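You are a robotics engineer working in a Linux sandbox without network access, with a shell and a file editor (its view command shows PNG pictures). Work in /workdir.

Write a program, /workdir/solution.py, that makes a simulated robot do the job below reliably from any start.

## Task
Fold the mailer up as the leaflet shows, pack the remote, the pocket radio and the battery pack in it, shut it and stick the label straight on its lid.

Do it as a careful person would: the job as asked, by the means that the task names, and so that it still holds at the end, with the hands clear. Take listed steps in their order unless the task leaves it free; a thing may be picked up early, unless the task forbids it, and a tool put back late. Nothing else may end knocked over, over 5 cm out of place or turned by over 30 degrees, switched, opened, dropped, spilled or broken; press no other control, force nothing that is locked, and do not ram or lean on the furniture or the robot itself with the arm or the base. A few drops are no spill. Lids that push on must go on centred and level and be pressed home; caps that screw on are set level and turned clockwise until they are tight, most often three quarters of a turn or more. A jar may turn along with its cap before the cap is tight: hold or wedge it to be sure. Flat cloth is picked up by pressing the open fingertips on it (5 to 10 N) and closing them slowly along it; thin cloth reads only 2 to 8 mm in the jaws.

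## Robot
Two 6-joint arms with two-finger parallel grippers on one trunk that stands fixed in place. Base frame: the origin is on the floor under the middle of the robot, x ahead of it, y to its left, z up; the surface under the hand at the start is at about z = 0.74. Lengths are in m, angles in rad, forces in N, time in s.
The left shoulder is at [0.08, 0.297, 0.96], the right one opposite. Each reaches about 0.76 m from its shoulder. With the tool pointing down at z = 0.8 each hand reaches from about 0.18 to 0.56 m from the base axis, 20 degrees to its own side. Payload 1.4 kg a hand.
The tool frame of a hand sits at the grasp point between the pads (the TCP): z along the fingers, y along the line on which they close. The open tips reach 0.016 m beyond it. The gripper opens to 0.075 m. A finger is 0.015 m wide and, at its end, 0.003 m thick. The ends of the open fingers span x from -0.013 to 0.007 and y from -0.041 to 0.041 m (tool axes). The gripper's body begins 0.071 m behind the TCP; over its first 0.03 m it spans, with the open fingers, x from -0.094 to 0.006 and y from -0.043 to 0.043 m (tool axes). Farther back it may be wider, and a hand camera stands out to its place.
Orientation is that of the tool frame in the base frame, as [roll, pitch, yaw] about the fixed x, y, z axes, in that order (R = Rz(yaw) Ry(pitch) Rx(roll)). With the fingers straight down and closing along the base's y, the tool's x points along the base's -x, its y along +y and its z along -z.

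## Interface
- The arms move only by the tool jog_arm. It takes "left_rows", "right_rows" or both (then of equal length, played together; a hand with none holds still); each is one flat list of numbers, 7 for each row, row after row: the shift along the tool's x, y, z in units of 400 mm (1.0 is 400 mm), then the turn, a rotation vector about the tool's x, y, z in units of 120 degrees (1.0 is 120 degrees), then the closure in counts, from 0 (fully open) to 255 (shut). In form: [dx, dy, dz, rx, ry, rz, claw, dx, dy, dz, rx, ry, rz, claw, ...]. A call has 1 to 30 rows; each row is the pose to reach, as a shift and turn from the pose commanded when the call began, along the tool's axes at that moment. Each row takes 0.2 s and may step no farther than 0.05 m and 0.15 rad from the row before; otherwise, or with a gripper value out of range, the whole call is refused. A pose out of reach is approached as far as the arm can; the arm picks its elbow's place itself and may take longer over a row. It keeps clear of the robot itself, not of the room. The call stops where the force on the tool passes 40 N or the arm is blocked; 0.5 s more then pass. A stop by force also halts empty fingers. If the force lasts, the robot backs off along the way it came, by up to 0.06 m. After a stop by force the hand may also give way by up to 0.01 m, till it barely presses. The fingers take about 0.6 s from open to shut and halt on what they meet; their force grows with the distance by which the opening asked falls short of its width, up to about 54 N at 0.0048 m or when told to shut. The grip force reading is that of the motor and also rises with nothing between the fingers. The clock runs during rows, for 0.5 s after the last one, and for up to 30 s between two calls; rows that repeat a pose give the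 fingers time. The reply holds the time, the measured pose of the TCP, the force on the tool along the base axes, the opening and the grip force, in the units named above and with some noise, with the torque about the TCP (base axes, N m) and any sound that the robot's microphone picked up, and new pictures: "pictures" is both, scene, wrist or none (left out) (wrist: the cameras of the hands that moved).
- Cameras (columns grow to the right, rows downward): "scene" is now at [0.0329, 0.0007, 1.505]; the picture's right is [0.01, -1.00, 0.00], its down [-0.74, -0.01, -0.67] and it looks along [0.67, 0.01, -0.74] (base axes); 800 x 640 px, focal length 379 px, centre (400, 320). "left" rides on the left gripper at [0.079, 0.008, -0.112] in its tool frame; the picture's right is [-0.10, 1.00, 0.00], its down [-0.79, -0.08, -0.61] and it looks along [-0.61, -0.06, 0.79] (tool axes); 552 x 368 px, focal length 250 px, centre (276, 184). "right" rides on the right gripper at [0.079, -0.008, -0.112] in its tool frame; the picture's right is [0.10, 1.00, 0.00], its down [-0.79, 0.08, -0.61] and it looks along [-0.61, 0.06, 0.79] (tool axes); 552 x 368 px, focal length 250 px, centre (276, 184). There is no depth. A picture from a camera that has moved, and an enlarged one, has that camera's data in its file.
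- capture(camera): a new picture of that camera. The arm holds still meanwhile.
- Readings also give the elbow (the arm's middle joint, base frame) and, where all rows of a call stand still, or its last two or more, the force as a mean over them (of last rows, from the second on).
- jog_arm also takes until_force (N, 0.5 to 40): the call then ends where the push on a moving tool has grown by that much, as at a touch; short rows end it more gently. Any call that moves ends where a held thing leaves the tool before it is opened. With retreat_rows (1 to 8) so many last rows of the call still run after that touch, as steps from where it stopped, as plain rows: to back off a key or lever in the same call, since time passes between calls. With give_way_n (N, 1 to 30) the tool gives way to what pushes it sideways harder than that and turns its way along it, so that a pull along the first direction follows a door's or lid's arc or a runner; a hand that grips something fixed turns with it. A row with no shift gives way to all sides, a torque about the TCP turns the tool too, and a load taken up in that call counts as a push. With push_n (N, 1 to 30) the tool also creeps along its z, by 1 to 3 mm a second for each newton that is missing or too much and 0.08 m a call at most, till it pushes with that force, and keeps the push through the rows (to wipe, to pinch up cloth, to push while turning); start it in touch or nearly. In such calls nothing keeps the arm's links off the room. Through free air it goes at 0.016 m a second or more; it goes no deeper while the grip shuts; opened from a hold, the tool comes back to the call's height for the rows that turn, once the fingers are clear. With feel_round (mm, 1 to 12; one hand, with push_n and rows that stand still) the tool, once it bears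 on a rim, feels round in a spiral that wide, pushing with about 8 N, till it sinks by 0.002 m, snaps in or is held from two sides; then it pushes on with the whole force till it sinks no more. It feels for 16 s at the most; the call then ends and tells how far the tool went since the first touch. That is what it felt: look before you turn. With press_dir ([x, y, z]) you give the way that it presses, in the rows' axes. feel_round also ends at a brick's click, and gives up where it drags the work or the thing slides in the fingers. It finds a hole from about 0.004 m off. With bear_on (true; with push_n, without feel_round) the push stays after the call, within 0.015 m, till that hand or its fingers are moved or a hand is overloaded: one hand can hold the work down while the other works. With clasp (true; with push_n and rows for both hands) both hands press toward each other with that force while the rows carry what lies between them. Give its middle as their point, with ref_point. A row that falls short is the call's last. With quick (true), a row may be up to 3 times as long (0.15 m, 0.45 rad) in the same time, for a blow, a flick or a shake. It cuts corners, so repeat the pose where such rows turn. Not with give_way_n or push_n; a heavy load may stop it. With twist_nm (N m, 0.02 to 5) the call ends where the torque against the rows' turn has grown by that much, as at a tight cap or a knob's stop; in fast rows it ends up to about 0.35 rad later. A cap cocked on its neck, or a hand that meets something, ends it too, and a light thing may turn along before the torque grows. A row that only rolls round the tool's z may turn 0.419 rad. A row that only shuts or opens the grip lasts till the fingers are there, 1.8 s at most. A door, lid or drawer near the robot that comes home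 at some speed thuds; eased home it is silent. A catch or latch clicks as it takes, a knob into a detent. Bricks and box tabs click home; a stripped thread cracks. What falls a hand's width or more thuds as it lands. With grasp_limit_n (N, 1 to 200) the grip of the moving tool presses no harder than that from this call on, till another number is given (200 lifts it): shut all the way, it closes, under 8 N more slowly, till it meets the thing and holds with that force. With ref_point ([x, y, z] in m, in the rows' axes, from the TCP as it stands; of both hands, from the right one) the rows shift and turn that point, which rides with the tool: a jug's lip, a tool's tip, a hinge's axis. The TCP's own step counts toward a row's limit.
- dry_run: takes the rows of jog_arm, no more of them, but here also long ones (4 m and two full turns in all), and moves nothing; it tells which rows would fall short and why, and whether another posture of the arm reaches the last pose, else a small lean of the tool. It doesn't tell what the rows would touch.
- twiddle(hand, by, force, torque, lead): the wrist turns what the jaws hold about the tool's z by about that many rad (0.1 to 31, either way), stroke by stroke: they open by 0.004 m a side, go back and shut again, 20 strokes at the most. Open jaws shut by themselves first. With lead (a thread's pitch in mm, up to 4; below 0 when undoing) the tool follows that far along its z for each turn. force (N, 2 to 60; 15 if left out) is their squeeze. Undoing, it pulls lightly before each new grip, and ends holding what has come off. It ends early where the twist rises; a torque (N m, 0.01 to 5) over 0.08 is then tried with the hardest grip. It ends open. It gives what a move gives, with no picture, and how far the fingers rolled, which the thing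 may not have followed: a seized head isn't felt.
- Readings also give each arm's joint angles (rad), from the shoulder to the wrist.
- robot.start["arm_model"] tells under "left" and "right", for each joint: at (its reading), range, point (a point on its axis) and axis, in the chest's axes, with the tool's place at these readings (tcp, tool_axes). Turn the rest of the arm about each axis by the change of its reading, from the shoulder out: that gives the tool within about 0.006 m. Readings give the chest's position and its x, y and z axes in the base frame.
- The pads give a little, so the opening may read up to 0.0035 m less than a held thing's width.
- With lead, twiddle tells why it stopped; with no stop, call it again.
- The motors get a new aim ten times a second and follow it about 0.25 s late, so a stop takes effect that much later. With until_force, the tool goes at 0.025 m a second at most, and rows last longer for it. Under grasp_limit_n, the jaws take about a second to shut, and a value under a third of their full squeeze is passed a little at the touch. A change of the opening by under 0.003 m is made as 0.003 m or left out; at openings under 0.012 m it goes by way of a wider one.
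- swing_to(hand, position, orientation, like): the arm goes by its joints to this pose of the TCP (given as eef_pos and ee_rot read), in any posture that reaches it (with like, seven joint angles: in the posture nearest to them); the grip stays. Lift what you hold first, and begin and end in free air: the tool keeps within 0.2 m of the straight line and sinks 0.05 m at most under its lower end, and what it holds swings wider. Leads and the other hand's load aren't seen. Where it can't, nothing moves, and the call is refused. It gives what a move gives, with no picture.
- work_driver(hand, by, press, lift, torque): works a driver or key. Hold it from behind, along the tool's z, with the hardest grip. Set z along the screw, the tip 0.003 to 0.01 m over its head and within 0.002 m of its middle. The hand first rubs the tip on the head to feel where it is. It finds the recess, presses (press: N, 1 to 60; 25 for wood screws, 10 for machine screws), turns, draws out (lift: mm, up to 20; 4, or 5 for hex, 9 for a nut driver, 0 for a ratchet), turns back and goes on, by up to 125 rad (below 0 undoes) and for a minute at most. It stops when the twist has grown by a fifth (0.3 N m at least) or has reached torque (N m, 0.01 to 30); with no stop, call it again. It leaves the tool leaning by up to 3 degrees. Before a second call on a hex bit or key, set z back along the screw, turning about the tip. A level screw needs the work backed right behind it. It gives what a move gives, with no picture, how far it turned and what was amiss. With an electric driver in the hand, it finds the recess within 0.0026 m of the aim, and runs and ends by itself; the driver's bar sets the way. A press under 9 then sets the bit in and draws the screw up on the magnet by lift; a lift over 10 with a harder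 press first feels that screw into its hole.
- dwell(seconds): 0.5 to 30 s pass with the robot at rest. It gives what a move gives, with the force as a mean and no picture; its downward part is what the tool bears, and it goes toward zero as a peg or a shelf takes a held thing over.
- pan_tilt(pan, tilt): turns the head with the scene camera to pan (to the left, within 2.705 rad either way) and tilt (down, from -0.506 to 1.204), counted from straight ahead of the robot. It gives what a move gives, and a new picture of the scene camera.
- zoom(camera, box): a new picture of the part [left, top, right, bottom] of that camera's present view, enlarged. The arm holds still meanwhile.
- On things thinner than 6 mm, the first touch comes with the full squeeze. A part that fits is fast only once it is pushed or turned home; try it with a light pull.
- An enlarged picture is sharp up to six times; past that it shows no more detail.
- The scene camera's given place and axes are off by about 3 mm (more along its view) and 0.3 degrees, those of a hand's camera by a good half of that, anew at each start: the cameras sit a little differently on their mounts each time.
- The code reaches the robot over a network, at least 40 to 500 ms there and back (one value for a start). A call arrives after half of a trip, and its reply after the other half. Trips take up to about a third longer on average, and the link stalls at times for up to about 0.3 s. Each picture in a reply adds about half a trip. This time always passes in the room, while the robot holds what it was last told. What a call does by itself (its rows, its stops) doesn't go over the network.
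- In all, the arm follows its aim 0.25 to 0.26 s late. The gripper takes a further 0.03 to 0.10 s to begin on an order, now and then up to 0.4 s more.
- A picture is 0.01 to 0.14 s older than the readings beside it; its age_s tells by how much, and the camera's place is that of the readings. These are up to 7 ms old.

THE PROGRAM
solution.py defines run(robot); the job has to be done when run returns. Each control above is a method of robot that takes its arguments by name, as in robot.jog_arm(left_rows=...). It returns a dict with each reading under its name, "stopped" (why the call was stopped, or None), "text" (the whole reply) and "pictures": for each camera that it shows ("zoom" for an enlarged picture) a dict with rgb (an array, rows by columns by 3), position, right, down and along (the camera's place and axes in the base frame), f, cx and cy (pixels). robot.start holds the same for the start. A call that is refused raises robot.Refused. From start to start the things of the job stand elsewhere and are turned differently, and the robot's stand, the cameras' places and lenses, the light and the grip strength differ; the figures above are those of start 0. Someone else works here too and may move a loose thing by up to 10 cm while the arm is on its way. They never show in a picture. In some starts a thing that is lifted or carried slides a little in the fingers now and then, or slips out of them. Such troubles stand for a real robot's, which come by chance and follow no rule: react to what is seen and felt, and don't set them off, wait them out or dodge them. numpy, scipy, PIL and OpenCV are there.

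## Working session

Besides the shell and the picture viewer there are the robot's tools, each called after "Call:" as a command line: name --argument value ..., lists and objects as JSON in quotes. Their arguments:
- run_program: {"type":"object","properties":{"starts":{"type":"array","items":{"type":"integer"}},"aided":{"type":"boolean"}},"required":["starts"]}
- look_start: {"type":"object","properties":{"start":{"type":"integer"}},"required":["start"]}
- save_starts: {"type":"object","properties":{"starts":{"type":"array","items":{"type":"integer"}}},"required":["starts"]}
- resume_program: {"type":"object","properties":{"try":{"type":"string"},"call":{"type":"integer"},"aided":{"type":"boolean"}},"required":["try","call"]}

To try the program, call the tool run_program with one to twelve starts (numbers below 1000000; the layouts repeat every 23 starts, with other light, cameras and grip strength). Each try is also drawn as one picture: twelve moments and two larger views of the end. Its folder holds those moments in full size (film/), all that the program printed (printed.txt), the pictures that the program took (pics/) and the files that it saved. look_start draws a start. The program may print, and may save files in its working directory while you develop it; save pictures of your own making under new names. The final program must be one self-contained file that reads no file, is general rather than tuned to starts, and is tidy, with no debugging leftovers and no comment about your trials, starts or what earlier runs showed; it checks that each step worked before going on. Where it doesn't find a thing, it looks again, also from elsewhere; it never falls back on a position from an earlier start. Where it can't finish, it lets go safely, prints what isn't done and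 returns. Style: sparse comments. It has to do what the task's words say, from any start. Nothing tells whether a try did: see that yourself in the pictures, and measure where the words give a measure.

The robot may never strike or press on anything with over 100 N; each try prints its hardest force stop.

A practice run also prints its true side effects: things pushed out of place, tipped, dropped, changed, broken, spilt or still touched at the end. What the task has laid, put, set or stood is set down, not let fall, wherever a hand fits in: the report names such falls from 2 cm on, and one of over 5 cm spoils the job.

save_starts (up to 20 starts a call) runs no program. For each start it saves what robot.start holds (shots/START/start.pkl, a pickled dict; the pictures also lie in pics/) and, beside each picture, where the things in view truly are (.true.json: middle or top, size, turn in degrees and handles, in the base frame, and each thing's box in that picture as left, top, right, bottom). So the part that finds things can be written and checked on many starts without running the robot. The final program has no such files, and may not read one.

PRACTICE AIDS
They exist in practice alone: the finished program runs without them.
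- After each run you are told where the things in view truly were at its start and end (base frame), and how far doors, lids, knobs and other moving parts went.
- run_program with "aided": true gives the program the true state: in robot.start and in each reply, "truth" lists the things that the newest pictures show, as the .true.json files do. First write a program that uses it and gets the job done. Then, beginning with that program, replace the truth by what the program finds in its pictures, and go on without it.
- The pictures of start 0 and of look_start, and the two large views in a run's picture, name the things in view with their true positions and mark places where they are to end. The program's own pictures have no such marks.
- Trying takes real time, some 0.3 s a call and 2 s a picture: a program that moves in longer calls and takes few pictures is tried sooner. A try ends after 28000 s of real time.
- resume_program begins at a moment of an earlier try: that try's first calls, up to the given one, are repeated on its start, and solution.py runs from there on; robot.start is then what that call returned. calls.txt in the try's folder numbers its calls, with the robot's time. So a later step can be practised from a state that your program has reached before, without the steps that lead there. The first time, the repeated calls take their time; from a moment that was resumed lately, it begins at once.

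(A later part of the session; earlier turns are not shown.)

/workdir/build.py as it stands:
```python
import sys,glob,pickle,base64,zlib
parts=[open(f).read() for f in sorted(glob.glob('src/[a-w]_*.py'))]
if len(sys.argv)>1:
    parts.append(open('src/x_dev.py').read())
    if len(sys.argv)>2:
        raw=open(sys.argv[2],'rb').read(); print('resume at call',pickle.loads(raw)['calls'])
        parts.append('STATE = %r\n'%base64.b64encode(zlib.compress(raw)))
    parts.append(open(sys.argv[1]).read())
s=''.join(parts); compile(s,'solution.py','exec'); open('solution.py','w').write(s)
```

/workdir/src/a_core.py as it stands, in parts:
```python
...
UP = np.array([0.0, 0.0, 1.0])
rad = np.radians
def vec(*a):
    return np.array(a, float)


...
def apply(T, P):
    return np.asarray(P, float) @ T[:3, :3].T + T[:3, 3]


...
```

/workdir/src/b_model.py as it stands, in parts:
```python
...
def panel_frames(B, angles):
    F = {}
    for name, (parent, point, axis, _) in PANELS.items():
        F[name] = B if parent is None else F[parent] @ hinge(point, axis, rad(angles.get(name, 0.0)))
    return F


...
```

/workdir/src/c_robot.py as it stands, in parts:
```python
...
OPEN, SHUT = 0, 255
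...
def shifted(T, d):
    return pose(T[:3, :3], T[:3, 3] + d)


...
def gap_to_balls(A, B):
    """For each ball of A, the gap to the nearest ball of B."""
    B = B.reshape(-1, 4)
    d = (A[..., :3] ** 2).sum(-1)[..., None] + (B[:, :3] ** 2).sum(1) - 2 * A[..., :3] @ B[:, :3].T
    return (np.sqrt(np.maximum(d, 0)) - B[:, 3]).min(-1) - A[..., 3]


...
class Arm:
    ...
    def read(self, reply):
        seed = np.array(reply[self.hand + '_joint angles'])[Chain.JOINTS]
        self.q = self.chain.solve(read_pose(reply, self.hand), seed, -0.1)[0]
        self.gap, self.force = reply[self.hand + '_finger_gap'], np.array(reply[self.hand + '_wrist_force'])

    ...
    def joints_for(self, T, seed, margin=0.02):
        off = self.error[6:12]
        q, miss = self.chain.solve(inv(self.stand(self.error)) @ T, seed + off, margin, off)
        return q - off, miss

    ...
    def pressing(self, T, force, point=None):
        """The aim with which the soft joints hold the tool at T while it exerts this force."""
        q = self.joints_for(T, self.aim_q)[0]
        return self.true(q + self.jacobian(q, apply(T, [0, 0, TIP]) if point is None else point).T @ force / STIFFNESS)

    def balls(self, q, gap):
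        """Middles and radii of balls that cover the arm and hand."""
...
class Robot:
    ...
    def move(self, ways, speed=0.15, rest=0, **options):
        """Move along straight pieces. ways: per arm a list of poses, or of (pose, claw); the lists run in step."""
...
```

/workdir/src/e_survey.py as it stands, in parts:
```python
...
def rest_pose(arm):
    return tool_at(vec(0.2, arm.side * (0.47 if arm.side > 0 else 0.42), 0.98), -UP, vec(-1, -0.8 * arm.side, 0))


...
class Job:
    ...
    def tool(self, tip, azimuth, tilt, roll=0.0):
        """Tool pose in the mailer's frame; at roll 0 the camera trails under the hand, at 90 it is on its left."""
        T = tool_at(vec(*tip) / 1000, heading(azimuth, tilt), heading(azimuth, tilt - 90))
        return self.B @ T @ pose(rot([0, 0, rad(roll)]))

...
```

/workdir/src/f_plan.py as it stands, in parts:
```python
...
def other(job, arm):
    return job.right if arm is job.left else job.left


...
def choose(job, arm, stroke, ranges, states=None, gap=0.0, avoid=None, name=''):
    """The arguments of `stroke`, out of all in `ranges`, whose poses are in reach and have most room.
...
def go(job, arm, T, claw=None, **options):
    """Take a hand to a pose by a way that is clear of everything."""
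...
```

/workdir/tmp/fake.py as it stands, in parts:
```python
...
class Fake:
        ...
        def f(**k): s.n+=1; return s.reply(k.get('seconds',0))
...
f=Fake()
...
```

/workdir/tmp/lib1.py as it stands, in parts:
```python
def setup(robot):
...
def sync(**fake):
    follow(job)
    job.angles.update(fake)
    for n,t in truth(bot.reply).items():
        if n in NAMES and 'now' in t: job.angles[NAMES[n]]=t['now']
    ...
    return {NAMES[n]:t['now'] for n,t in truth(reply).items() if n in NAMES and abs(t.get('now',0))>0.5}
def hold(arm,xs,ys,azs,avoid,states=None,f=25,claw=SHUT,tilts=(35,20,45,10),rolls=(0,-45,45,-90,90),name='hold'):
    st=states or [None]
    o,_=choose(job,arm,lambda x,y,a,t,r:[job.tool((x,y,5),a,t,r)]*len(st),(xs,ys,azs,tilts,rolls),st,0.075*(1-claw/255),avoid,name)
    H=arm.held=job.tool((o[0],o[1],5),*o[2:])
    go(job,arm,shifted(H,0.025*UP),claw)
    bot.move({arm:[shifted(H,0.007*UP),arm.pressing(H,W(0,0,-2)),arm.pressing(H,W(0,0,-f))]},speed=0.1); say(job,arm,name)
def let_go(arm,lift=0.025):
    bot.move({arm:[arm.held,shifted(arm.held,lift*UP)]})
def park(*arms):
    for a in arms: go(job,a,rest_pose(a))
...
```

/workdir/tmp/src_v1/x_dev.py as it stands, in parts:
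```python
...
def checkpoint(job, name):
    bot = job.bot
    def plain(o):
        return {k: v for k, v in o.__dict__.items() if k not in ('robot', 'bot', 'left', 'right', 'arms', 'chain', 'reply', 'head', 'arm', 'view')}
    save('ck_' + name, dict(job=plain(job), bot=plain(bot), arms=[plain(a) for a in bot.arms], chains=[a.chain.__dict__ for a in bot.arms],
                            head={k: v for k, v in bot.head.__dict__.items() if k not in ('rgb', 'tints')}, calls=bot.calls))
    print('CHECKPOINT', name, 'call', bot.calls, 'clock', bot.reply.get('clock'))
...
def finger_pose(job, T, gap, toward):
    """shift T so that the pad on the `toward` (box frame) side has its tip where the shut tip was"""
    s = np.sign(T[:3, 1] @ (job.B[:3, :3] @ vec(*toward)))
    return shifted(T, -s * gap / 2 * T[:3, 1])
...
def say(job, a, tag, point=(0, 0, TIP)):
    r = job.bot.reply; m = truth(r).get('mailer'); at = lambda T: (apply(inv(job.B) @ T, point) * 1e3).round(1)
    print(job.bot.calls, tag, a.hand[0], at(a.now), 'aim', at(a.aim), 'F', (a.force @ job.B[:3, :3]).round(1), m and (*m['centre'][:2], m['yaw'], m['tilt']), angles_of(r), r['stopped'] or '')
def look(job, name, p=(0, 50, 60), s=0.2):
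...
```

```bash
cd /workdir && python3 - <<'EOF'
s=open('tmp/lib1.py').read()
s=s.replace("f=25,claw=SHUT,tilts=(35,20,45,10),rolls=(0,-45,45,-90,90)","f=17,claw=SHUT,tilts=(35,20,45,10),rolls=(0,180,-30,30,-60,60,-90,90)")
open('tmp/lib1.py','w').write(s)
EOF
cat > tmp/e20b.py <<'EOF'
def run(robot):
    setup(robot)
    def spot(x,a,r,out=0): return (x,64+r*np.cos(rad(a))+out*np.sin(rad(a)),r*np.sin(rad(a))-out*np.cos(rad(a)))
    def pad(a,az,k,x=-120,r=150): return finger_pose(job,job.tool(spot(x,a,r),az,60+min(a,30)/4,-90+k*a),0.075,(0,-np.sin(rad(a))/2,-1) if 0 else (0,0,-1))
    A=(2,15,35,60,85,110)
    (az,k),swept=choose(job,L,lambda az,k:[pad(a,az,k) for a in A],((25,30,20,35),(0.4,0.3,0.5,0.2,0)),[{'back':a+9} for a in A],0.075,name='lift lid')
    go(job,L,shifted(pad(2,az,k,-175),0.02*UP),OPEN)
    H=R.held=job.tool((30,-110,5),90,0,-90)
    bot.move({R:[(shifted(H,0.05*UP),SHUT),shifted(H,0.007*UP),R.pressing(H,W(0,0,-6))]},speed=0.1); say(job,R,'seesaw')
    bot.move({L:[pad(2,az,k,-175),pad(2,az,k,-120)]}); say(job,L,'under')
    let_go(R,0.06); say(job,R,'released'); sync()
    hold(R,(0,20,40),(25,10,-5),(160,140,180,120),swept,[{'back':a+5} for a in A])
    for a in (15,30,45,60):
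        bot.move({L:L.pressing(pad(a,az,k),W(1,-3*np.sin(rad(a)),3*np.cos(rad(a))))},speed=0.1); say(job,L,f'arc {a}')
    look(job,'60',(0,100,60),.2); sync(back=60)
    if job.angles['back']<10: return
    for a in (75,90,105):
        bot.move({L:L.pressing(pad(a,az,k),W(1,-2*np.sin(rad(a)),2*np.cos(rad(a))))},speed=0.1); say(job,L,f'arc {a}')
    look(job,'105',(0,50,60),.2); sync(back=105)
    bot.move({L:[pad(a,az,k) for a in (90,75,60,45)]+[pad(42,az,k,-185)]}); say(job,L,'back'); sync(back=48)
    let_go(R)
    checkpoint(job,'b105')
    def tip(a,turn,x):
        t=np.interp(a,(40,90,140,170),(0,1,2,3)); f=lambda *v: np.interp(t,range(4),v)
        return job.tool(spot(f(-120,x,x,x),a,f(140,130,100,55),3),f(22,-20,-20,-20)+turn,f(58,48,35,25),-90)
    A=(40,60,90,115,140,155,170)
    (turn,x),swept=choose(job,L,lambda *o:[tip(a,*o) for a in A],((0,8,-8,16),(-20,-40,0)),[{'back':a+f} for a,f in zip(A,(15,12,0,0,0,0,0))],0,name='push lid')
    hold(R,(205,195),(10,-10),(180,165,195,150),swept,[{'back':a} for a in A],claw=OPEN,rolls=(0,180))
    go(job,L,shifted(tip(40,turn,x),W(-.05,0,0)),SHUT)
    bot.move({L:[tip(a,turn,x) for a in (40,60,75,90)]}); say(job,L,'90')
    for a in (115,140,155,168):
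        bot.move({L:[tip(a-7,turn,x),tip(a,turn,x)]},speed=0.1); say(job,L,f'arc {a}')
    bot.move({L:L.pressing(tip(176,turn,x),W(0,0,-8))},speed=0.05); say(job,L,f'pressed')
    look(job,'flat',(0,0,0),0.2)
    bot.move({L:[tip(a,turn,x) for a in (168,155,140,128,115,100,90,75,60)]}); say(job,L,f'back'); sync(back=80)
    let_go(R)
    park(L,R)
    checkpoint(job,'back')
    look(job,'up',(0,50,60),0.2); say(job,L,'out')
EOF
cat tmp/lib1.py tmp/e20b.py > tmp/e20.py; python3 build.py tmp/e20.py runs/021_start5/ck_front1.pkl && time python3 tmp/fake.py | grep "call\|FAKE\|choose\| go " | cut -c1-150 | tail -32
```

```text
resume at call 54
  choose lift lid left [35, 0.4] room -0 slack 0.36
  choose hold right [0, -5, 120, 45, -60] room 4 slack 0.49
   call 60 rows 7 zbody L 12 R -34  jmargin L 0.89 R 0.44 clear [145.  -3.] <<<<<<
   call 61 rows 3 zbody L 31 R -34  jmargin L 0.91 R 0.44 clear [179.  -3.] <<<<<<
   call 62 rows 3 zbody L 72 R -34  jmargin L 0.90 R 0.44 clear [166.  -3.] <<<<<<
   call 63 rows 3 zbody L 99 R -34  jmargin L 0.91 R 0.44 clear [151.  -3.] <<<<<<
   call 64 rows 3 zbody L 124 R -34  jmargin L 0.83 R 0.44 clear [138.  -3.] <<<<<<
   call 66 rows 2 zbody L 143 R -34  jmargin L 0.69 R 0.44 clear [130.  -3.] <<<<<<
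   call 67 rows 3 zbody L 149 R -34  jmargin L 0.55 R 0.44 clear [120.  -3.] <<<<<<
   call 68 rows 3 zbody L 140 R -34  jmargin L 0.40 R 0.44 clear [82. -3.] <<<<<<
   call 70 rows 11 zbody L 104 R -34  jmargin L 0.48 R 0.44 clear [107.  -3.] <<<<<<
CHECKPOINT b105 call 71 clock 27.699999999999996
  choose push lid left [-8, -20] room 1 slack 0.31
  choose hold right [205, 10, 165, 35, 0] room 15 slack 0.54
CHECKPOINT back call 85 clock 59.599999999999994
real	0m2.754s
user	0m2.838s
sys	0m0.089s
```

```bash
cd /workdir && sed -i 's/A=(2,15,35,60,85,110)/A=(2,15,35,60,80,95)/; s/(25,10,-5),(160,140,180,120)/(25,18),(160,140,180,120)/; s/for a in (75,90,105):/for a in (75,85,95):/; s/for a in (90,75,60,45)\]+\[pad(42,az,k,-185)\]/for a in (75,60,45,35)]+[pad(32,az,k,-185)]/; s/A=(40,60,90,115,140,155,170)/A=(34,60,90,115,140,155,170)/; s/tip(40,turn,x),W/tip(34,turn,x),W/; s/for a in (40,60,75,90)\]/for a in (34,48,60,75,90)]/' tmp/e20b.py; cat tmp/lib1.py tmp/e20b.py > tmp/e20.py; python3 build.py tmp/e20.py runs/021_start5/ck_front1.pkl && time python3 tmp/fake.py | grep "call\|FAKE\|choose\| go " | cut -c1-150 | tail -32
```

```text
resume at call 54
  choose lift lid left [35, 0.4] room -0 slack 0.51
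  choose hold right [0, 25, 140, 45, -60] room 13 slack 0.55
CHECKPOINT b105 call 71 clock 27.299999999999997
  choose push lid left [-8, -20] room 1 slack 0.31
  choose hold right [205, 10, 165, 35, 0] room 15 slack 0.54
CHECKPOINT back call 85 clock 59.599999999999994
real	0m2.393s
user	0m2.480s
sys	0m0.086s
```

Call:
resume_program --try "021_start5" --call 54 --aided true

```text
start 5: the program ran to its end; ended at 181 s after 32 calls; force stops 0; side effects: none; picture: runs/022_start5/film.png
truly, at the start (base frame, m): mailer middle [0.365, -0.052, 0.741], turned -82.0 degrees; remote middle [0.586, 0.256, 0.748], turned 99.0 degrees; mailer inside top [0.369, -0.051, 0.743], turned -82.0 degrees; pocket radio middle [0.322, 0.414, 0.749], turned 83.0 degrees; battery pack middle [0.488, 0.218, 0.748], turned -44.0 degrees; label middle [0.594, -0.294, 0.815], turned -107.0 degrees; mailer front wall middle [0.27, -0.065, 0.741], turned to 0.0 degrees (shut 90.0, open 0.0); mailer right front ear middle [0.289, -0.192, 0.741], turned to -0.0 degrees (shut 90.0, open 0.0); mailer right outer wall middle [0.384, -0.186, 0.741], turned to 0.0 degrees (shut 90.0, open 0.0); mailer back wall middle [0.461, -0.038, 0.741], turned to -0.0 degrees (shut 90.0, open 0.0); mailer right wall top middle [0.389, -0.222, 0.741], turned to 0.0 degrees (shut 90.0, open 0.0); mailer left front ear middle [0.253, 0.062, 0.741], turned to -0.0 degrees (shut 90.0, open 0.0); mailer left outer wall middle [0.346, 0.083, 0.741], turned to 0.0 degrees (shut 90.0, open 0.0); mailer right back ear middle [0.477, -0.166, 0.741], turned to 0.0 degrees (shut 90.0, open 0.0); mailer right inner wall middle [0.394, -0.257, 0.741], turned to 0.0 degrees (shut 90.0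, open 0.0); mailer left wall top middle [0.341, 0.119, 0.741], turned to 0.0 degrees (shut 90.0, open 0.0)
truly, at the end (base frame, m): mailer middle [0.357, -0.051, 0.741], turned -82.0 degrees; remote middle [0.586, 0.256, 0.748], turned 99.0 degrees; mailer inside top [0.361, -0.051, 0.743], turned -82.0 degrees; pocket radio middle [0.322, 0.414, 0.749], turned 83.0 degrees; battery pack middle [0.488, 0.218, 0.748], turned -44.0 degrees; label middle [0.594, -0.294, 0.815], turned -107.0 degrees; mailer right front ear middle [0.282, -0.192, 0.749], turned to 1.1 degrees (shut 90.0, open 0.0); mailer right inner wall middle [0.387, -0.256, 0.741], turned to 0.3 degrees (shut 90.0, open 0.0); mailer right wall top middle [0.382, -0.221, 0.742], turned to -0.3 degrees (shut 90.0, open 0.0); mailer right lid wing middle [0.429, -0.158, 0.868], turned to 0.0 degrees (shut 90.0, open 0.0); mailer right outer wall middle [0.376, -0.186, 0.742], turned to 0.0 degrees (shut 90.0, open 0.0); mailer right back ear middle [0.446, -0.168, 0.772], turned to -7.1 degrees (shut 90.0, open 0.0); mailer left inner wall middle [0.327, 0.154, 0.742], turned to -0.4 degrees (shut 90.0, open 0.0); mailer tuck flap middle [0.39, -0.046, 0.955], turned to -0.0 degrees (shut 90.0, open 0.0); mailer front wall middle [0.262, -0.065, 0.749], turned to 13.5 degrees (shut 90.0, open 0.0)
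truly, parts that move: mailer front wall turns from 90 (shut) to 0 (open) degrees: 0 at the start, 0 to 43.7 on the way, 13.5 at the end; mailer right front ear turns from 90 (shut) to 0 (open) degrees: -0 at the start, -0 to 1.2 on the way, 1.1 at the end; mailer right outer wall turns from 90 (shut) to 0 (open) degrees: 0 at the start, 0 to 2.1 on the way, 0 at the end; mailer back wall turns from 90 (shut) to 0 (open) degrees: -0 at the start, -1 to 145.3 on the way, 83.6 at the end; mailer right wall top turns from 90 (shut) to 0 (open) degrees: 0 at the start, -0.3 to 5.4 on the way, -0.3 at the end; mailer left front ear turns from 90 (shut) to 0 (open) degrees: -0 at the start, -0 to -0 on the way, -0 at the end; mailer left outer wall turns from 90 (shut) to 0 (open) degrees: 0 at the start, -0.5 to 0.3 on the way, 0.3 at the end; mailer right back ear turns from 90 (shut) to 0 (open) degrees: 0 at the start, -18.4 to 0 on the way, -7.1 at the end
0.357, -0.051, -82.0, 0) {'wingL': 36.4, 'back': 77.4, 'front': 13.6, 'lid': 7.0, 'outerR': 0.7} 
68 arc 95 l [-98.5  33.6 168.3] aim [-92.7  26.6 173.6] F [ 0.5  7.1 -3.4] (0.357, -0.051, -82.0, 0) {'wingL': 33.5, 'back': 88.4, 'front': 13.6, 'lid': 6.9, 'outerR': 0.7} 
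69 LOOK 1 105 {'wingL': 33.4, 'back': 88.4, 'front': 13.6, 'lid': 6.9, 'outerR': 0.7}
70 back l [-170.   191.7  112.8] aim [-168.8  192.4  113.3] F [ 1.   3.9 -1.8] (0.358, -0.051, -82.0, 0) {'back': 36.3, 'wingL': 18.0, 'front': 13.6, 'outerR': 0.7, 'lid': 0.6} 
CHECKPOINT b105 call 71 clock 150.1
  choose push lid left [-8, -20] room 7 slack 0.30
  choose hold right [205, 10, 165, 35, 0] room 15 slack 0.54
73 hold r [206.4   4.2   4.3] aim [216.1 -30.8 -26.2] F [ 1.1 -5.8 18.6] (0.357, -0.051, -82.0, 0) {'wingL': 18.0, 'lid': 0.6} 
75 90 l [-24.2  78.1 126.7] aim [-20.  67. 130.] F [-3.8 -5.4 -0.8] (0.357, -0.055, -82.0, 13) {'innerR': 5.1, 'topR': 5.4, 'wingL': 18.0, 'lid': 2.1, 'outerR': 2.1, 'back': 84.0, 'bearR': -2.3, 'fearR': 1.2} 
76 arc 115 l [-17.6  26.7 107.7] aim [-20.   18.1 105.5] F [-4.6 -4.8  0.7] (0.357, -0.051, -82.0, 0) {'lid': 4.3, 'wingL': 18.0, 'back': 109.7, 'bearR': -1.4, 'fearR': 1.1} 
77 arc 140 l [-16.9  -7.2  73.8] aim [-20.  -10.7  66.6] F [3.8 9.5 0.5] (0.357, -0.051, -82.0, 0) {'lid': 4.4, 'back': 135.2, 'bearR': -1.4, 'wingL': 18.0, 'front': 13.7, 'bearL': -0.9} 
78 arc 155 l [-13.8  -7.6  60.2] aim [-20.   -5.   35.5] F [-4.7 -4.   5.7] (0.357, -0.051, -82.0, 0) {'lid': 11.6, 'back': 138.7, 'bearR': -4.3, 'wingL': 17.9, 'front': 13.7, 'bearL': -4.3} 
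79 arc 168 l [-13.2 -11.7  48.5] aim [-20.    7.9  15. ] F [-6.9 -6.5 10.5] (0.357, -0.051, -82.0, 0) {'lid': 25.7, 'back': 141.4, 'bearR': -9.2, 'wingL': 17.9, 'front': 13.7, 'bearL': -9.2} 
80 pressed l [-15.2 -13.1  36. ] aim [-38.4   8.4 -21.4] F [-2.4 -4.7 16.6] (0.357, -0.051, -82.0, 0) {'lid': 43.6, 'back': 145.0, 'bearR': -17.7, 'front': 12.0, 'wingL': 16.9, 'bearL': -17.7} 
81 LOOK 2 flat {'lid': 43.4, 'back': 145.3, 'bearR': -18.4, 'front': 11.7, 'wingL': 16.6, 'bearL': -18.4}
82 back l [-80.5 133.3 115.6] aim [-80.  134.6 116.3] F [ 1.   5.3 -0.7] (0.357, -0.051, -82.0, 0) {'wingL': 15.5, 'bearR': -7.1, 'bearL': -7.1, 'lid': 20.6, 'fearR': 1.1, 'back': 83.7} 
CHECKPOINT back call 85 clock 181.2
86 LOOK 3 up {'fearR': 1.1, 'bearR': -7.1, 'front': 13.5}
86 out l [-536.4  -81.1  240.2] aim [-537.7  -83.7  240. ] F [-1.4  0.3  0.1] (0.357, -0.051, -82.0, 0) {'fearR': 1.1, 'bearR': -7.1, 'front': 13.5}
```

```bash
cd /workdir && head -14 runs/022_start5/printed.txt | cut -c1-220
```

```text
  choose lift lid left [35, 0.4] room -0 slack 0.51
56 seesaw r [  29.7 -115.3    2.3] aim [  30.9 -117.1   -2.4] F [ 2.2 -1.7  6.9] (0.356, -0.052, -82.0, 7) {'front': 6.7} 
57 under l [-102.1  223.1   38.4] aim [-104.6  224.1   37.9] F [-1.2  0.7 -0.9] (0.356, -0.052, -82.0, 7) {'front': 6.7, 'back': -1.0} 
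58 released r [  29.2 -109.8   64.7] aim [  30. -110.   65.] F [-0.5 -0.  -1.7] (0.357, -0.052, -82.0, 5) {'wingL': 1.4, 'front': 13.6, 'back': -1.0, 'outerR': 0.9} 
  choose hold right [0, 25, 140, 45, -60] room 13 slack 0.55
60 hold r [ 0.6 17.   1.8] aim [ 44.9 -55.4 -61.5] F [ 1.8 -5.5 23.1] (0.357, -0.051, -82.0, 0) {'wingL': 10.2, 'back': 6.5, 'front': 13.6, 'lid': 2.3, 'outerR': 0.7} 
61 arc 15 l [-95.9 208.8  73.9] aim [-93.9 214.8  91.9] F [-0.9 -0.5 -2.1] (0.357, -0.051, -82.0, 0) {'wingL': 29.3, 'back': 11.8, 'front': 13.6, 'lid': 4.8, 'outerR': 0.7} 
62 arc 30 l [-97.5 187.5 108.4] aim [-93.4 190.3 124.6] F [-0.7 -0.1 -6.3] (0.357, -0.051, -82.0, 0) {'wingL': 34.3, 'back': 23.2, 'front': 13.6, 'lid': 7.1, 'outerR': 0.7} 
63 arc 45 l [-96.3 158.9 135.4] aim [-91.3 159.1 150.2] F [ 0.1  4.6 -3.6] (0.357, -0.051, -82.0, 0) {'wingL': 37.1, 'back': 38.2, 'front': 13.6, 'lid': 7.1, 'outerR': 0.7} 
64 arc 60 l [-96.7 123.6 155.5] aim [-90.2 121.4 167.7] F [-2.3  0.9 -5.5] (0.357, -0.051, -82.0, 0) {'wingL': 37.2, 'back': 53.6, 'front': 13.6, 'lid': 7.1, 'outerR': 0.7} 
65 LOOK 0 60 {'wingL': 37.3, 'back': 53.6, 'front': 13.6, 'lid': 7.1, 'outerR': 0.7}
66 arc 75 l [-96.9  88.1 166.7] aim [-92.2  83.9 176.1] F [ 0.8  7.2 -3.4] (0.357, -0.051, -82.0, 0) {'wingL': 37.0, 'back': 67.5, 'front': 13.6, 'lid': 7.1, 'outerR': 0.7} 
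67 arc 85 l [-98.2  60.9 170.5] aim [-92.3  55.3 177.1] F [-0.3  4.2 -1.7] (0.357, -0.051, -82.0, 0) {'wingL': 36.4, 'back': 77.4, 'front': 13.6, 'lid': 7.0, 'outerR': 0.7} 
68 arc 95 l [-98.5  33.6 168.3] aim [-92.7  26.6 173.6] F [ 0.5  7.1 -3.4] (0.357, -0.051, -82.0, 0) {'wingL': 33.5, 'back': 88.4, 'front': 13.6, 'lid': 6.9, 'outerR': 0.7} 
```

View /workdir/runs/022_start5/sheet.png

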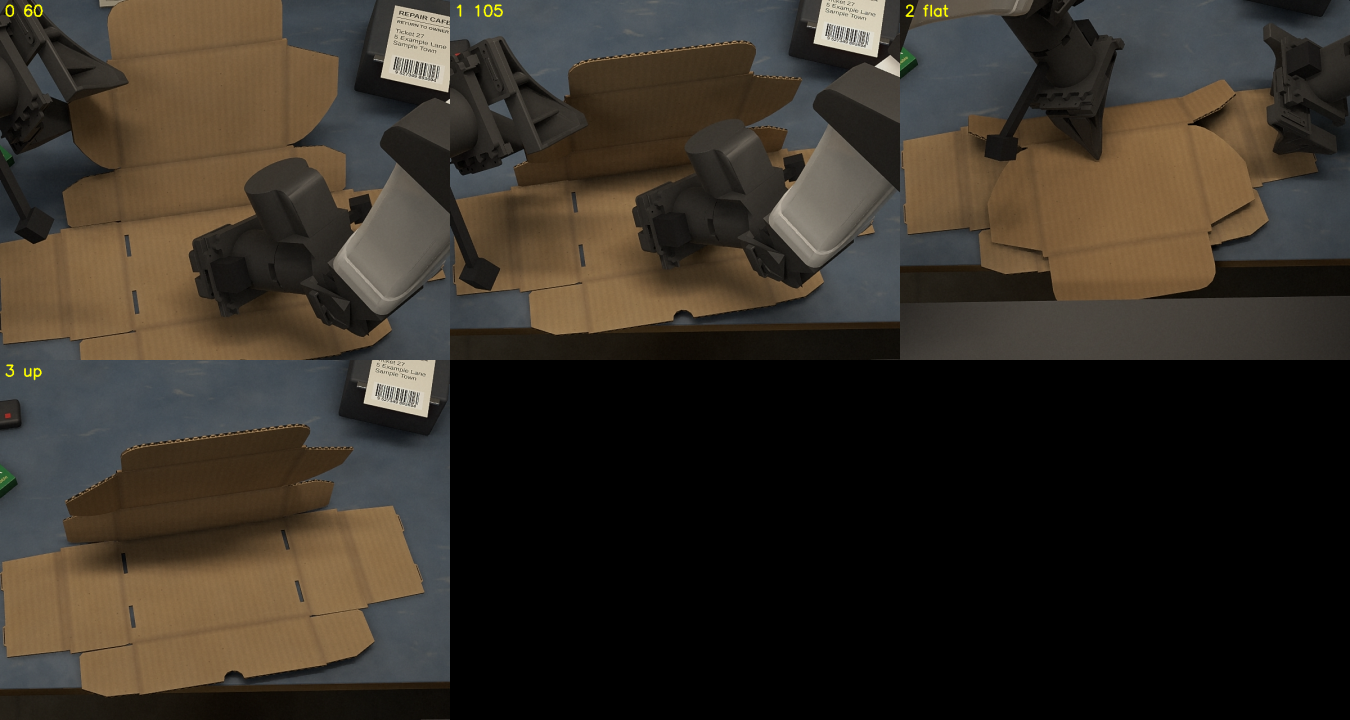

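```bash
cd /workdir && cat >> tmp/lib1.py <<'EOF'
def on(panel,x,y,z,**angles):
    return apply(panel_frames(np.eye(4),{**job.angles,**angles})[panel],vec(x,y,z)/1000)*1000
def normal(panel,**angles):
    return panel_frames(job.B,{**job.angles,**angles})[panel][:3,2]
def mirror(s,az,roll=None):
    return (az if s<0 else 180-az) if roll is None else ((az,roll) if s<0 else (180-az,-roll))
def fold_ear(name,s):
    arm=L if s<0 else R; hand=other(job,arm); ear=name+('L' if s<0 else 'R'); t=-1 if name=='fear' else 1
    def tip(e,a0,a1,tilt,roll):
        az,roll=mirror(s,-t*np.interp(e,(0,150),(a0,a1)),roll)
        return job.tool(on(ear,s*148,t*90,-4,**{ear:e}),az,tilt,roll)
    E=(-12,0,30,60,90,120,150)
    o,swept=choose(job,arm,lambda *o:[tip(e,*o) for e in E],((40,25,55,10),(-20,-35,0,15),(45,35,55),(-90,-45,0,-135,180)),[{ear:max(e,0)} for e in E],0,name=ear)
    hold(hand,(s*40,s*15,-s*10),(0,-t*20),[mirror(-s,a) for a in (0,20,40,-20)],swept,[{ear:e} for e in (0,90,150)],tilts=(20,35,10))
    go(job,arm,tip(-20,*o),SHUT)
    for e in (30,60,90,120,150):
        bot.move({arm:[arm.pressing(tip(k,*o),(3.5-k/100)*normal(ear,**{ear:k})) for k in (e-15,e)]},speed=0.12); say(job,arm,f'{ear} {e}')
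    look(job,ear,(s*80,t*40,30),0.12)
    bot.move({arm:[tip(e,*o) for e in (135,120,100,80,60,45)]}); say(job,arm,'back'); sync(**{ear:85})
    let_go(hand)
EOF
cat > tmp/e21b.py <<'EOF'
def run(robot):
    setup(robot)
    def spot(x,a,r,out=0): return (x,64+r*np.cos(rad(a))+out*np.sin(rad(a)),r*np.sin(rad(a))-out*np.cos(rad(a)))
    job.angles.update(back=36,wingL=18)
    def tip(a,turn,x):
        t=np.interp(a,(40,90,140),(0,1,2)); f=lambda *v: np.interp(t,range(3),v)
        return job.tool(spot(f(-120,x,x),a,f(140,115,95),3),f(22,-20,-20)+turn,f(58,48,35),-90)
    A=(34,60,90,115,142)
    (turn,x),swept=choose(job,L,lambda *o:[tip(a,*o) for a in A],((0,8,-8,16),(-20,-40,0)),[{'back':a+f} for a,f in zip(A,(15,12,0,0,0))],0,name='push lid')
    hold(R,(205,195),(10,-10),(180,165,195,150),swept,[{'back':a} for a in A],claw=OPEN,rolls=(0,180))
    go(job,L,shifted(tip(34,turn,x),W(-.05,0,0)),SHUT)
    bot.move({L:[tip(a,turn,x) for a in (34,48,60,75,90,105,120,135)]}); say(job,L,'135')
    bot.move({L:L.pressing(tip(143,turn,x),4*normal('back',back=140))},speed=0.05,rest=5); say(job,L,f'pressed')
    bot.move({L:[tip(a,turn,x) for a in (128,115,100,90,75,60)]}); say(job,L,f'back'); sync(back=78)
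    let_go(R)
    def f(a,tilt,x):
        T=job.tool(on('front',x,-64-np.interp(a,(10,50),(62,55)),-1,front=a),90,tilt,-90)
        return finger_pose(job,T,0.075,(0,-1,0))
    for top,ys in ((95,(-40,-30)),(143,(10,20,0))):
        a0=job.angles['front']-11; A=np.linspace(a0,top,6)
        o,swept=choose(job,R,lambda *o:[f(a,*o) for a in A],((20,15,10,25),(35,20,50)),[{'front':a+8*(a<30)} for a in A],0.075,name='front')
        hold(L,(-30,-50,-70),ys,(0,-20,20,-40),swept,[{'front':a} for a in A])
        go(job,R,shifted(f(a0,*o),W(0,-0.014,0.003)),OPEN)
        bot.move({R:f(a0,*o)})
        bot.move({L:L.pressing(L.held,W(0,-3,-17))})
        for a in A[1:]:
            bot.move({R:[R.pressing(f(k,*o),np.interp(k,(10,45,140),(0,8,5))*normal('front',front=k)) for k in (a-8,a)]},speed=0.1); say(job,R,f'front {a:.0f}')
        look(job,'front',(0,-30,30),0.15)
        bot.move({R:[f(a,*o) for a in np.linspace(top-10,top-80,5)]}); say(job,R,'back'); sync(front=top-60)
        let_go(L)
    checkpoint(job,'walls')
    fold_ear('fear',1)
    fold_ear('bear',1)
    checkpoint(job,'earsR')
    park(L,R); look(job,'end',(0,0,50)); 
EOF
cat tmp/lib1.py tmp/e21b.py > tmp/e21.py; python3 build.py tmp/e21.py runs/022_start5/ck_b105.pkl && time python3 tmp/fake.py | grep "call\|FAKE\|choose\| go " | cut -c1-150 | tail -32
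```

```text
resume at call 71
  choose push lid left [0, -40] room 4 slack 0.64
  choose hold right [205, 10, 165, 35, 0] room 19 slack 0.54
  choose front right [10, 50] room 8 slack 0.75
  choose hold left [-70, -30, 20, 20, -90] room 1 slack 0.94
   call 81 rows 13 zbody L -12 R 32  jmargin L 0.93 R 0.54 clear [46.  0.] <<<<<<
   call 83 rows 1 zbody L -14 R 30  jmargin L 0.92 R 0.76 clear [45. -8.] <<<<<<
   call 84 rows 2 zbody L -14 R 45  jmargin L 0.92 R 0.77 clear [46. -8.] <<<<<<
   call 85 rows 4 zbody L -14 R 63  jmargin L 0.92 R 0.82 clear [34. -8.] <<<<<<
   call 86 rows 2 zbody L -14 R 90  jmargin L 0.92 R 0.91 clear [35. -8.] <<<<<<
   call 87 rows 2 zbody L -14 R 94  jmargin L 0.92 R 0.98 clear [35. -8.] <<<<<<
   call 88 rows 2 zbody L -14 R 92  jmargin L 0.92 R 1.04 clear [34. -8.] <<<<<<
   call 90 rows 6 zbody L -14 R 42  jmargin L 0.92 R 0.77 clear [35. -8.] <<<<<<
  choose front right [10, 35] room 12 slack 0.84
  choose hold left [-70, 0, 0, 45, 0] room -7 slack 0.85
CHECKPOINT walls call 104 clock 63.30000000000001
  choose fearR right [40, 0, 45, -135] room 9 slack 0.25
  choose hold left [40, 0, 0, 35, 0] room 18 slack 1.19
  go left lack 13 ends [8, -63]
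   call 105 rows 9 zbody L 50 R 79  jmargin L 0.80 R 0.96 clear [-65.  47.] <<<<<<
   call 106 rows 7 zbody L -41 R 79  jmargin L 1.12 R 0.96 clear [-64.  47.] <<<<<<
   call 107 rows 26 zbody L -41 R 103  jmargin L 1.12 R 0.05 clear [-26.  41.] <<<<<<
  choose bearR right [10, -35, 55, -45] room -6 slack 0.21
  choose hold left [15, 0, 0, 35, 0] room 17 slack 1.18
CHECKPOINT earsR call 127 clock 111.10000000000002
real	0m12.247s
user	0m11.958s
sys	0m0.421s
```

```bash
cd /workdir && python3 - <<'EOF'
s=open('tmp/lib1.py').read()
s=s.replace("name='hold'):","name='hold',first=None):")
s=s.replace("    go(job,arm,shifted(H,0.025*UP),claw)\n","    go_both(job,{arm:(shifted(H,0.025*UP),claw),**({other(job,arm):first} if first else {})})\n")
s=s.replace("""tilts=(20,35,10))
    go(job,arm,tip(-20,*o),SHUT)
""","""tilts=(20,35,10),first=(tip(-20,*o),SHUT))
""")
s=s.replace("((40,25,55,10),(-20,-35,0,15),(45,35,55),(-90,-45,0,-135,180))","((40,25,10,-5),(-20,-35,0,-50),(45,35,55,63),(-90,-45,0,-135,180))")
open('tmp/lib1.py','w').write(s)
s=open('tmp/e21b.py').read()
s=s.replace("""[{'front':a} for a in A])
        go(job,R,shifted(f(a0,*o),W(0,-0.014,0.003)),OPEN)
""","""[{'front':a} for a in A],first=(shifted(f(a0,*o),W(0,-0.012,0.003)),OPEN))
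""")
open('tmp/e21b.py','w').write(s)
EOF
cat >> src/f_plan.py <<'EOF'


def go_both(job, goals):
    """Take the hands to their (pose, claw), the one first whose goal is free."""
    def room(arm):
        T, claw = goals[arm]
        beside = other(job, arm)
        return gap_to_balls(arm.balls(arm.joints_for(T, arm.chain.at)[0], 0.075 * (1 - claw / SHUT)), beside.balls(beside.q, beside.gap)).min()
    order = sorted(goals, key=room, reverse=True)
    if room(order[0]) < 0.01:
        go(job, other(job, order[0]), rest_pose(other(job, order[0])))
    for arm in order:
        go(job, arm, *goals[arm])
EOF
cat tmp/lib1.py tmp/e21b.py > tmp/e21.py; python3 build.py tmp/e21.py runs/022_start5/ck_b105.pkl && time python3 tmp/fake.py | grep "call\|FAKE\|choose\| go " | cut -c1-150 | tail -32
```

```text
resume at call 71
  choose push lid left [0, -40] room 4 slack 0.64
  choose hold right [205, 10, 165, 35, 0] room 19 slack 0.54
  choose front right [10, 50] room 8 slack 0.75
  choose hold left [-70, -30, 20, 20, -90] room 1 slack 0.94
   call 80 rows 22 zbody L 53 R 32  jmargin L 0.94 R 0.59 clear [8. 2.] <<<<<<
   call 81 rows 6 zbody L -12 R 32  jmargin L 0.93 R 0.71 clear [20.  2.] <<<<<<
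   call 83 rows 1 zbody L -14 R 30  jmargin L 0.92 R 0.76 clear [45. -8.] <<<<<<
   call 84 rows 2 zbody L -14 R 45  jmargin L 0.92 R 0.77 clear [46. -8.] <<<<<<
   call 85 rows 4 zbody L -14 R 63  jmargin L 0.92 R 0.82 clear [34. -8.] <<<<<<
   call 86 rows 2 zbody L -14 R 90  jmargin L 0.92 R 0.91 clear [35. -8.] <<<<<<
   call 87 rows 2 zbody L -14 R 94  jmargin L 0.92 R 0.98 clear [35. -8.] <<<<<<
   call 88 rows 2 zbody L -14 R 92  jmargin L 0.92 R 1.04 clear [34. -8.] <<<<<<
   call 90 rows 6 zbody L -14 R 42  jmargin L 0.92 R 0.77 clear [35. -8.] <<<<<<
  choose front right [10, 35] room 12 slack 0.84
  choose hold left [-70, 0, 0, 45, 0] room -7 slack 0.85
CHECKPOINT walls call 104 clock 65.10000000000002
  choose fearR right [40, 0, 45, -135] room 9 slack 0.25
  choose hold left [40, 0, 0, 35, 0] room 18 slack 1.19
  choose bearR right [-5, -20, 55, 0] room -2 slack 0.33
  choose hold left [-10, 0, 0, 35, 0] room 15 slack 1.16
CHECKPOINT earsR call 127 clock 108.70000000000003
real	0m10.470s
user	0m10.250s
sys	0m0.404s
```

Call:
resume_program --try "022_start5" --call 71 --aided true

```text
start 5: the program ran to its end; ended at 266 s after 60 calls; force stops 0; side effects: none; picture: runs/023_start5/film.png
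truly, at the start (base frame, m): mailer middle [0.365, -0.052, 0.741], turned -82.0 degrees; remote middle [0.586, 0.256, 0.748], turned 99.0 degrees; mailer inside top [0.369, -0.051, 0.743], turned -82.0 degrees; pocket radio middle [0.322, 0.414, 0.749], turned 83.0 degrees; battery pack middle [0.488, 0.218, 0.748], turned -44.0 degrees; label middle [0.594, -0.294, 0.815], turned -107.0 degrees; mailer front wall middle [0.27, -0.065, 0.741], turned to 0.0 degrees (shut 90.0, open 0.0); mailer right front ear middle [0.289, -0.192, 0.741], turned to -0.0 degrees (shut 90.0, open 0.0); mailer right outer wall middle [0.384, -0.186, 0.741], turned to 0.0 degrees (shut 90.0, open 0.0); mailer back wall middle [0.461, -0.038, 0.741], turned to -0.0 degrees (shut 90.0, open 0.0); mailer right wall top middle [0.389, -0.222, 0.741], turned to 0.0 degrees (shut 90.0, open 0.0); mailer left front ear middle [0.253, 0.062, 0.741], turned to -0.0 degrees (shut 90.0, open 0.0); mailer left outer wall middle [0.346, 0.083, 0.741], turned to 0.0 degrees (shut 90.0, open 0.0); mailer right back ear middle [0.477, -0.166, 0.741], turned to 0.0 degrees (shut 90.0, open 0.0); mailer right inner wall middle [0.394, -0.257, 0.741], turned to 0.0 degrees (shut 90.0, open 0.0); mailer left wall top middle [0.341, 0.119, 0.741], turned to 0.0 degrees (shut 90.0, open 0.0)
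truly, at the end (base frame, m): mailer middle [0.376, -0.043, 0.741], turned -81.0 degrees; remote middle [0.586, 0.256, 0.748], turned 99.0 degrees; mailer inside top [0.38, -0.042, 0.743], turned -81.0 degrees; pocket radio middle [0.322, 0.414, 0.749], turned 83.0 degrees; battery pack middle [0.488, 0.218, 0.748], turned -44.0 degrees; label middle [0.594, -0.294, 0.815], turned -107.0 degrees; mailer right front ear middle [0.322, -0.182, 0.771], turned to 0.6 degrees (shut 90.0, open 0.0); mailer right inner wall middle [0.408, -0.247, 0.742], turned to 0.3 degrees (shut 90.0, open 0.0); mailer right wall top middle [0.402, -0.213, 0.742], turned to -0.3 degrees (shut 90.0, open 0.0); mailer right outer wall middle [0.397, -0.177, 0.742], turned to 0.4 degrees (shut 90.0, open 0.0); mailer left inner wall middle [0.344, 0.162, 0.743], turned to 1.0 degrees (shut 90.0, open 0.0); mailer front wall middle [0.301, -0.055, 0.772], turned to 69.2 degrees (shut 90.0, open 0.0); mailer right back ear middle [0.473, -0.158, 0.769], turned to -0.8 degrees (shut 90.0, open 0.0); mailer right lid wing middle [0.514, -0.139, 0.856], turned to 0.0 degrees (shut 90.0, open 0.0)
truly, parts that move: mailer front wall turns from 90 (shut) to 0 (open) degrees: 0 at the start, 0 to 134 on the way, 69.2 at the end; mailer right front ear turns from 90 (shut) to 0 (open) degrees: -0 at the start, -0 to 1.2 on the way, 0.6 at the end; mailer right outer wall turns from 90 (shut) to 0 (open) degrees: 0 at the start, -0.1 to 0.9 on the way, 0.4 at the end; mailer back wall turns from 90 (shut) to 0 (open) degrees: -0 at the start, -1 to 138.2 on the way, 63.2 at the end; mailer right wall top turns from 90 (shut) to 0 (open) degrees: 0 at the start, -0.3 to 0 on the way, -0.3 at the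 end; mailer left front ear turns from 90 (shut) to 0 (open) degrees: -0 at the start, -0.1 to -0 on the way, -0.1 at the end; mailer left outer wall turns from 90 (shut) to 0 (open) degrees: 0 at the start, 0 to 0.5 on the way, 0.4 at the end; mailer right back ear turns from 90 (shut) to 0 (open) degrees: 0 at the start, -4.9 to 0 on the way, -0.8 at the end
 {'fearR': 0.6, 'front': 69.2, 'back': 63.2, 'bearR': -0.8, 'lid': 0.6} 
110 fearR 60 r [122.9 -33.6  45.7] aim [123.3 -32.4  45.5] F [ 1.7  0.7 -0.9] (0.375, -0.042, -81.0, 0) {'fearR': 0.6, 'front': 69.2, 'back': 63.2, 'bearR': -0.8, 'lid': 0.6} 
111 fearR 90 r [ 99.6 -30.   44.7] aim [ 99.8 -29.4  45.9] F [-1.2 -4.   1.4] (0.375, -0.042, -81.0, 0) {'fearR': 0.6, 'front': 69.2, 'back': 63.2, 'bearR': -0.8, 'lid': 0.6} 
112 fearR 120 r [ 76.  -38.1  41. ] aim [ 76.6 -37.1  41.6] F [ 3.8  4.2 -3.8] (0.375, -0.042, -81.0, 0) {'fearR': 0.6, 'front': 69.2, 'back': 63.2, 'bearR': -0.8, 'lid': 0.6} 
113 fearR 150 r [ 59.2 -54.2  33.2] aim [ 59.3 -53.6  33.9] F [ 0.1 -0.9 -0.7] (0.375, -0.042, -81.0, 0) {'fearR': 0.6, 'front': 69.2, 'back': 63.2, 'bearR': -0.8, 'lid': 0.6} 
114 LOOK 2 fearR {'fearR': 0.6, 'front': 69.2, 'back': 63.2, 'bearR': -0.8, 'lid': 0.6}
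115 back r [137.3 -45.4  36.3] aim [137.8 -45.   36.4] F [ 0.9  1.6 -1.1] (0.375, -0.042, -81.0, 0) {'fearR': 0.6, 'front': 69.2, 'back': 63.2, 'bearR': -0.8, 'lid': 0.6} 
  choose bearR right [-5, 0, 35, 180] room -3 slack 0.49
  choose hold left [15, -20, 0, 35, 0] room 13 slack 1.18
120 hold l [  9.1 -22.8   3.7] aim [-48.7 -50.7 -56.1] F [-3.5 -2.1 21. ] (0.375, -0.043, -81.0, 0) {'front': 69.2, 'bearR': -0.8, 'back': 63.2, 'fearR': 0.6} 
121 bearR 30 r [134.4  52.7  47.3] aim [135.2  48.   36.3] F [-0.9 -2.8  1.4] (0.375, -0.043, -81.0, 0) {'bearR': -0.8, 'front': 69.2, 'back': 63.2, 'fearR': 0.6} 
122 bearR 60 r [118.1  33.1  46.3] aim [118.5  34.1  46.2] F [ 1.4  6.8 -3.5] (0.375, -0.043, -81.0, 0) {'bearR': -0.8, 'front': 69.2, 'back': 63.2, 'fearR': 0.6} 
123 bearR 90 r [96.5 30.  50. ] aim [96.9 30.9 50.4] F [0.8 1.2 0. ] (0.375, -0.043, -81.0, 0) {'front': 69.2, 'bearR': -0.8, 'back': 63.2, 'fearR': 0.6} 
124 bearR 120 r [75.1 39.7 48.4] aim [75.5 38.9 47.7] F [-0.1 -2.9  1.3] (0.375, -0.043, -81.0, 0) {'front': 69.2, 'bearR': -0.8, 'back': 63.2, 'fearR': 0.6, 'lid': 0.6} 
125 bearR 150 r [59.5 56.2 38.7] aim [60.  55.7 38.9] F [-0.  -2.7  1. ] (0.376, -0.043, -81.0, 0) {'front': 69.2, 'bearR': -0.8, 'back': 63.2, 'lid': 0.6, 'fearR': 0.6} 
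126 LOOK 3 bearR {'front': 69.2, 'bearR': -0.8, 'back': 63.2, 'lid': 0.6, 'fearR': 0.6}
127 back r [138.1  49.4  38.1] aim [137.8  48.9  38.3] F [-2.9 -6.7  1.8] (0.376, -0.043, -81.0, 0) {'bearR': -0.8, 'front': 69.2, 'back': 63.2, 'fearR': 0.6} 
CHECKPOINT earsR call 128 clock 256.9
131 LOOK 4 end {'fearR': 0.6, 'innerL': 1.0, 'front': 69.2, 'bearR': -0.8}
```

```bash
cd /workdir && cat runs/023_start5/printed.txt | cut -c1-230 | head -24
```

```text
  choose push lid left [0, -40] room 4 slack 0.64
  choose hold right [205, 10, 165, 35, 0] room 19 slack 0.54
73 hold r [205.9   4.7   4.5] aim [216.1 -30.8 -26.2] F [ 1.5 -1.9 19.5] (0.357, -0.051, -82.0, 0) {'wingL': 18.0, 'lid': 0.6} 
75 135 l [-36.5   7.1  76.1] aim [-40.   -2.5  70.7] F [2.  5.6 0.5] (0.354, -0.052, -81.0, 0) {'lid': 2.7, 'wingL': 17.8, 'back': 127.6, 'bearR': -1.2} 
76 pressed l [-39.2  -8.4  61.8] aim [-48.2 -25.   47.6] F [-1.3  2.4  4.3] (0.354, -0.052, -81.0, 0) {'lid': 8.0, 'wingL': 17.8, 'back': 138.2, 'bearR': -4.9, 'bearL': -4.9} 
77 back l [-89.2 130.1 108.7] aim [-88.  131.6 111.1] F [ 1.8  5.4 -0.4] (0.354, -0.052, -81.0, 0) {'wingL': 17.8, 'lid': 1.1, 'bearL': -0.8, 'bearR': -0.8, 'fearR': 1.2, 'back': 68.7} 
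  choose front right [10, 50] room 4 slack 0.73
  choose hold left [-70, -30, 0, 20, -90] room 10 slack 1.11
81 hold l [-77.7 -29.9   1. ] aim [-116.2  -41.8  -37.5] F [-0.  -0.3 18.8] (0.354, -0.052, -81.0, 0) {'front': 13.8, 'fearR': 1.2, 'topL': 1.1, 'bearL': -0.8, 'innerL': 1.1, 'back': 68.6} 
84 front 21 r [ 51.  -83.4  28.5] aim [ 48.  -74.3  32.9] F [ 0.1 -2.3 -5.6] (0.354, -0.052, -81.0, 0) {'front': 28.4, 'fearR': 1.2, 'topL': 1.1, 'bearL': -0.8, 'innerL': 1.1, 'back': 68.6} 
85 front 40 r [ 52.5 -63.1  51.1] aim [ 43.2 -38.5  61.7] F [-4.1 -0.7 -3.9] (0.355, -0.052, -80.0, 0) {'front': 52.3, 'fearR': 1.1, 'topL': 1.1, 'bearL': -0.8, 'innerL': 1.1, 'back': 68.2} 
86 front 58 r [ 52.3 -39.2  64.7] aim [ 41.8 -14.8  77.2] F [ 1.3 -5.6 -2.3] (0.355, -0.052, -80.0, 0) {'front': 76.2, 'fearR': 1.1, 'topL': 1.1, 'bearL': -0.8, 'innerL': 1.1, 'back': 68.2} 
87 front 77 r [ 53.2 -29.2  66.1] aim [42.4 -1.  81.2] F [ 3.3 -8.5 -3.7] (0.357, -0.052, -79.0, 0) {'front': 84.3, 'fearR': 1.1, 'topL': 1.1, 'bearL': -0.8, 'innerL': 1.1, 'back': 68.0, 'bearR': -0.8} 
88 front 95 r [ 52.4 -16.7  65.9] aim [43.6 10.3 77.4] F [ 2.4 -7.4 -0.7] (0.357, -0.052, -79.0, 0) {'front': 96.6, 'topL': 1.1, 'fearR': 1.1, 'bearL': -0.8, 'back': 68.0, 'innerL': 1.1, 'bearR': -0.8} 
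89 LOOK 0 front {'front': 96.6, 'topL': 1.1, 'fearR': 1.1, 'bearL': -0.8, 'back': 68.0, 'innerL': 1.1, 'bearR': -0.8}
90 back r [ 50.9 -88.2  20.4] aim [ 50.  -86.8  21.4] F [1.7 0.3 1.8] (0.357, -0.052, -79.0, 0) {'front': 48.0, 'fearR': 1.1, 'topL': 1.1, 'bearL': -0.8, 'innerL': 1.1, 'back': 68.0} 
  choose front right [15, 35] room 12 slack 0.78
  choose hold left [-70, 20, 0, 45, 0] room 3 slack 0.88
94 hold l [-74.4  16.8   4.5] aim [-128.   -14.4  -50.2] F [-6.5 -3.8 24.6] (0.357, -0.052, -79.0, 0) {'front': 48.0, 'bearL': -0.8, 'topL': 1.1, 'fearR': 1.1, 'back': 68.0, 'innerL': 1.1, 'wingL': 17.8} 
97 front 58 r [ 35.3 -34.   72.1] aim [ 26.6 -16.4  83.5] F [ 1.6 -3.3 -0.4] (0.36, -0.053, -78.0, 0) {'front': 82.4, 'bearL': -0.8, 'topL': 1.1, 'back': 67.3, 'fearR': 1.1, 'innerL': 1.1, 'wingL': 17.8} 
98 front 79 r [ 36.  -22.2  73.9] aim [27.6 -1.6 86.6] F [ 1.8 -4.3 -0.9] (0.362, -0.054, -77.0, 0) {'front': 91.1, 'bearL': -0.8, 'topL': 1.1, 'back': 66.6, 'fearR': 1.1, 'innerL': 1.1, 'wingL': 17.8} 
99 front 101 r [35.5 -8.  71.2] aim [29.1 10.2 79.4] F [ 0.8 -4.5  1.1] (0.362, -0.054, -77.0, 0) {'front': 104.4, 'bearL': -0.8, 'topL': 1.1, 'back': 66.6, 'fearR': 1.1, 'innerL': 1.1, 'lid': 0.9} 
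100 front 122 r [34.9  8.2 63.9] aim [31.  17.9 63.9] F [ 3.4 -8.4  2.9] (0.362, -0.054, -77.0, 0) {'front': 121.6, 'bearL': -0.8, 'back': 66.6, 'topL': 1.1, 'fearR': 1.1, 'lid': 0.9, 'innerL': 1.1} 
101 front 143 r [33.9 18.1 55.1] aim [33. 21. 43.] F [ 3.4 -6.5  8.2] (0.362, -0.054, -77.0, 0) {'front': 134.0, 'bearL': -0.8, 'back': 66.6, 'topL': 1.1, 'lid': 0.9, 'bearR': -0.8} 
```

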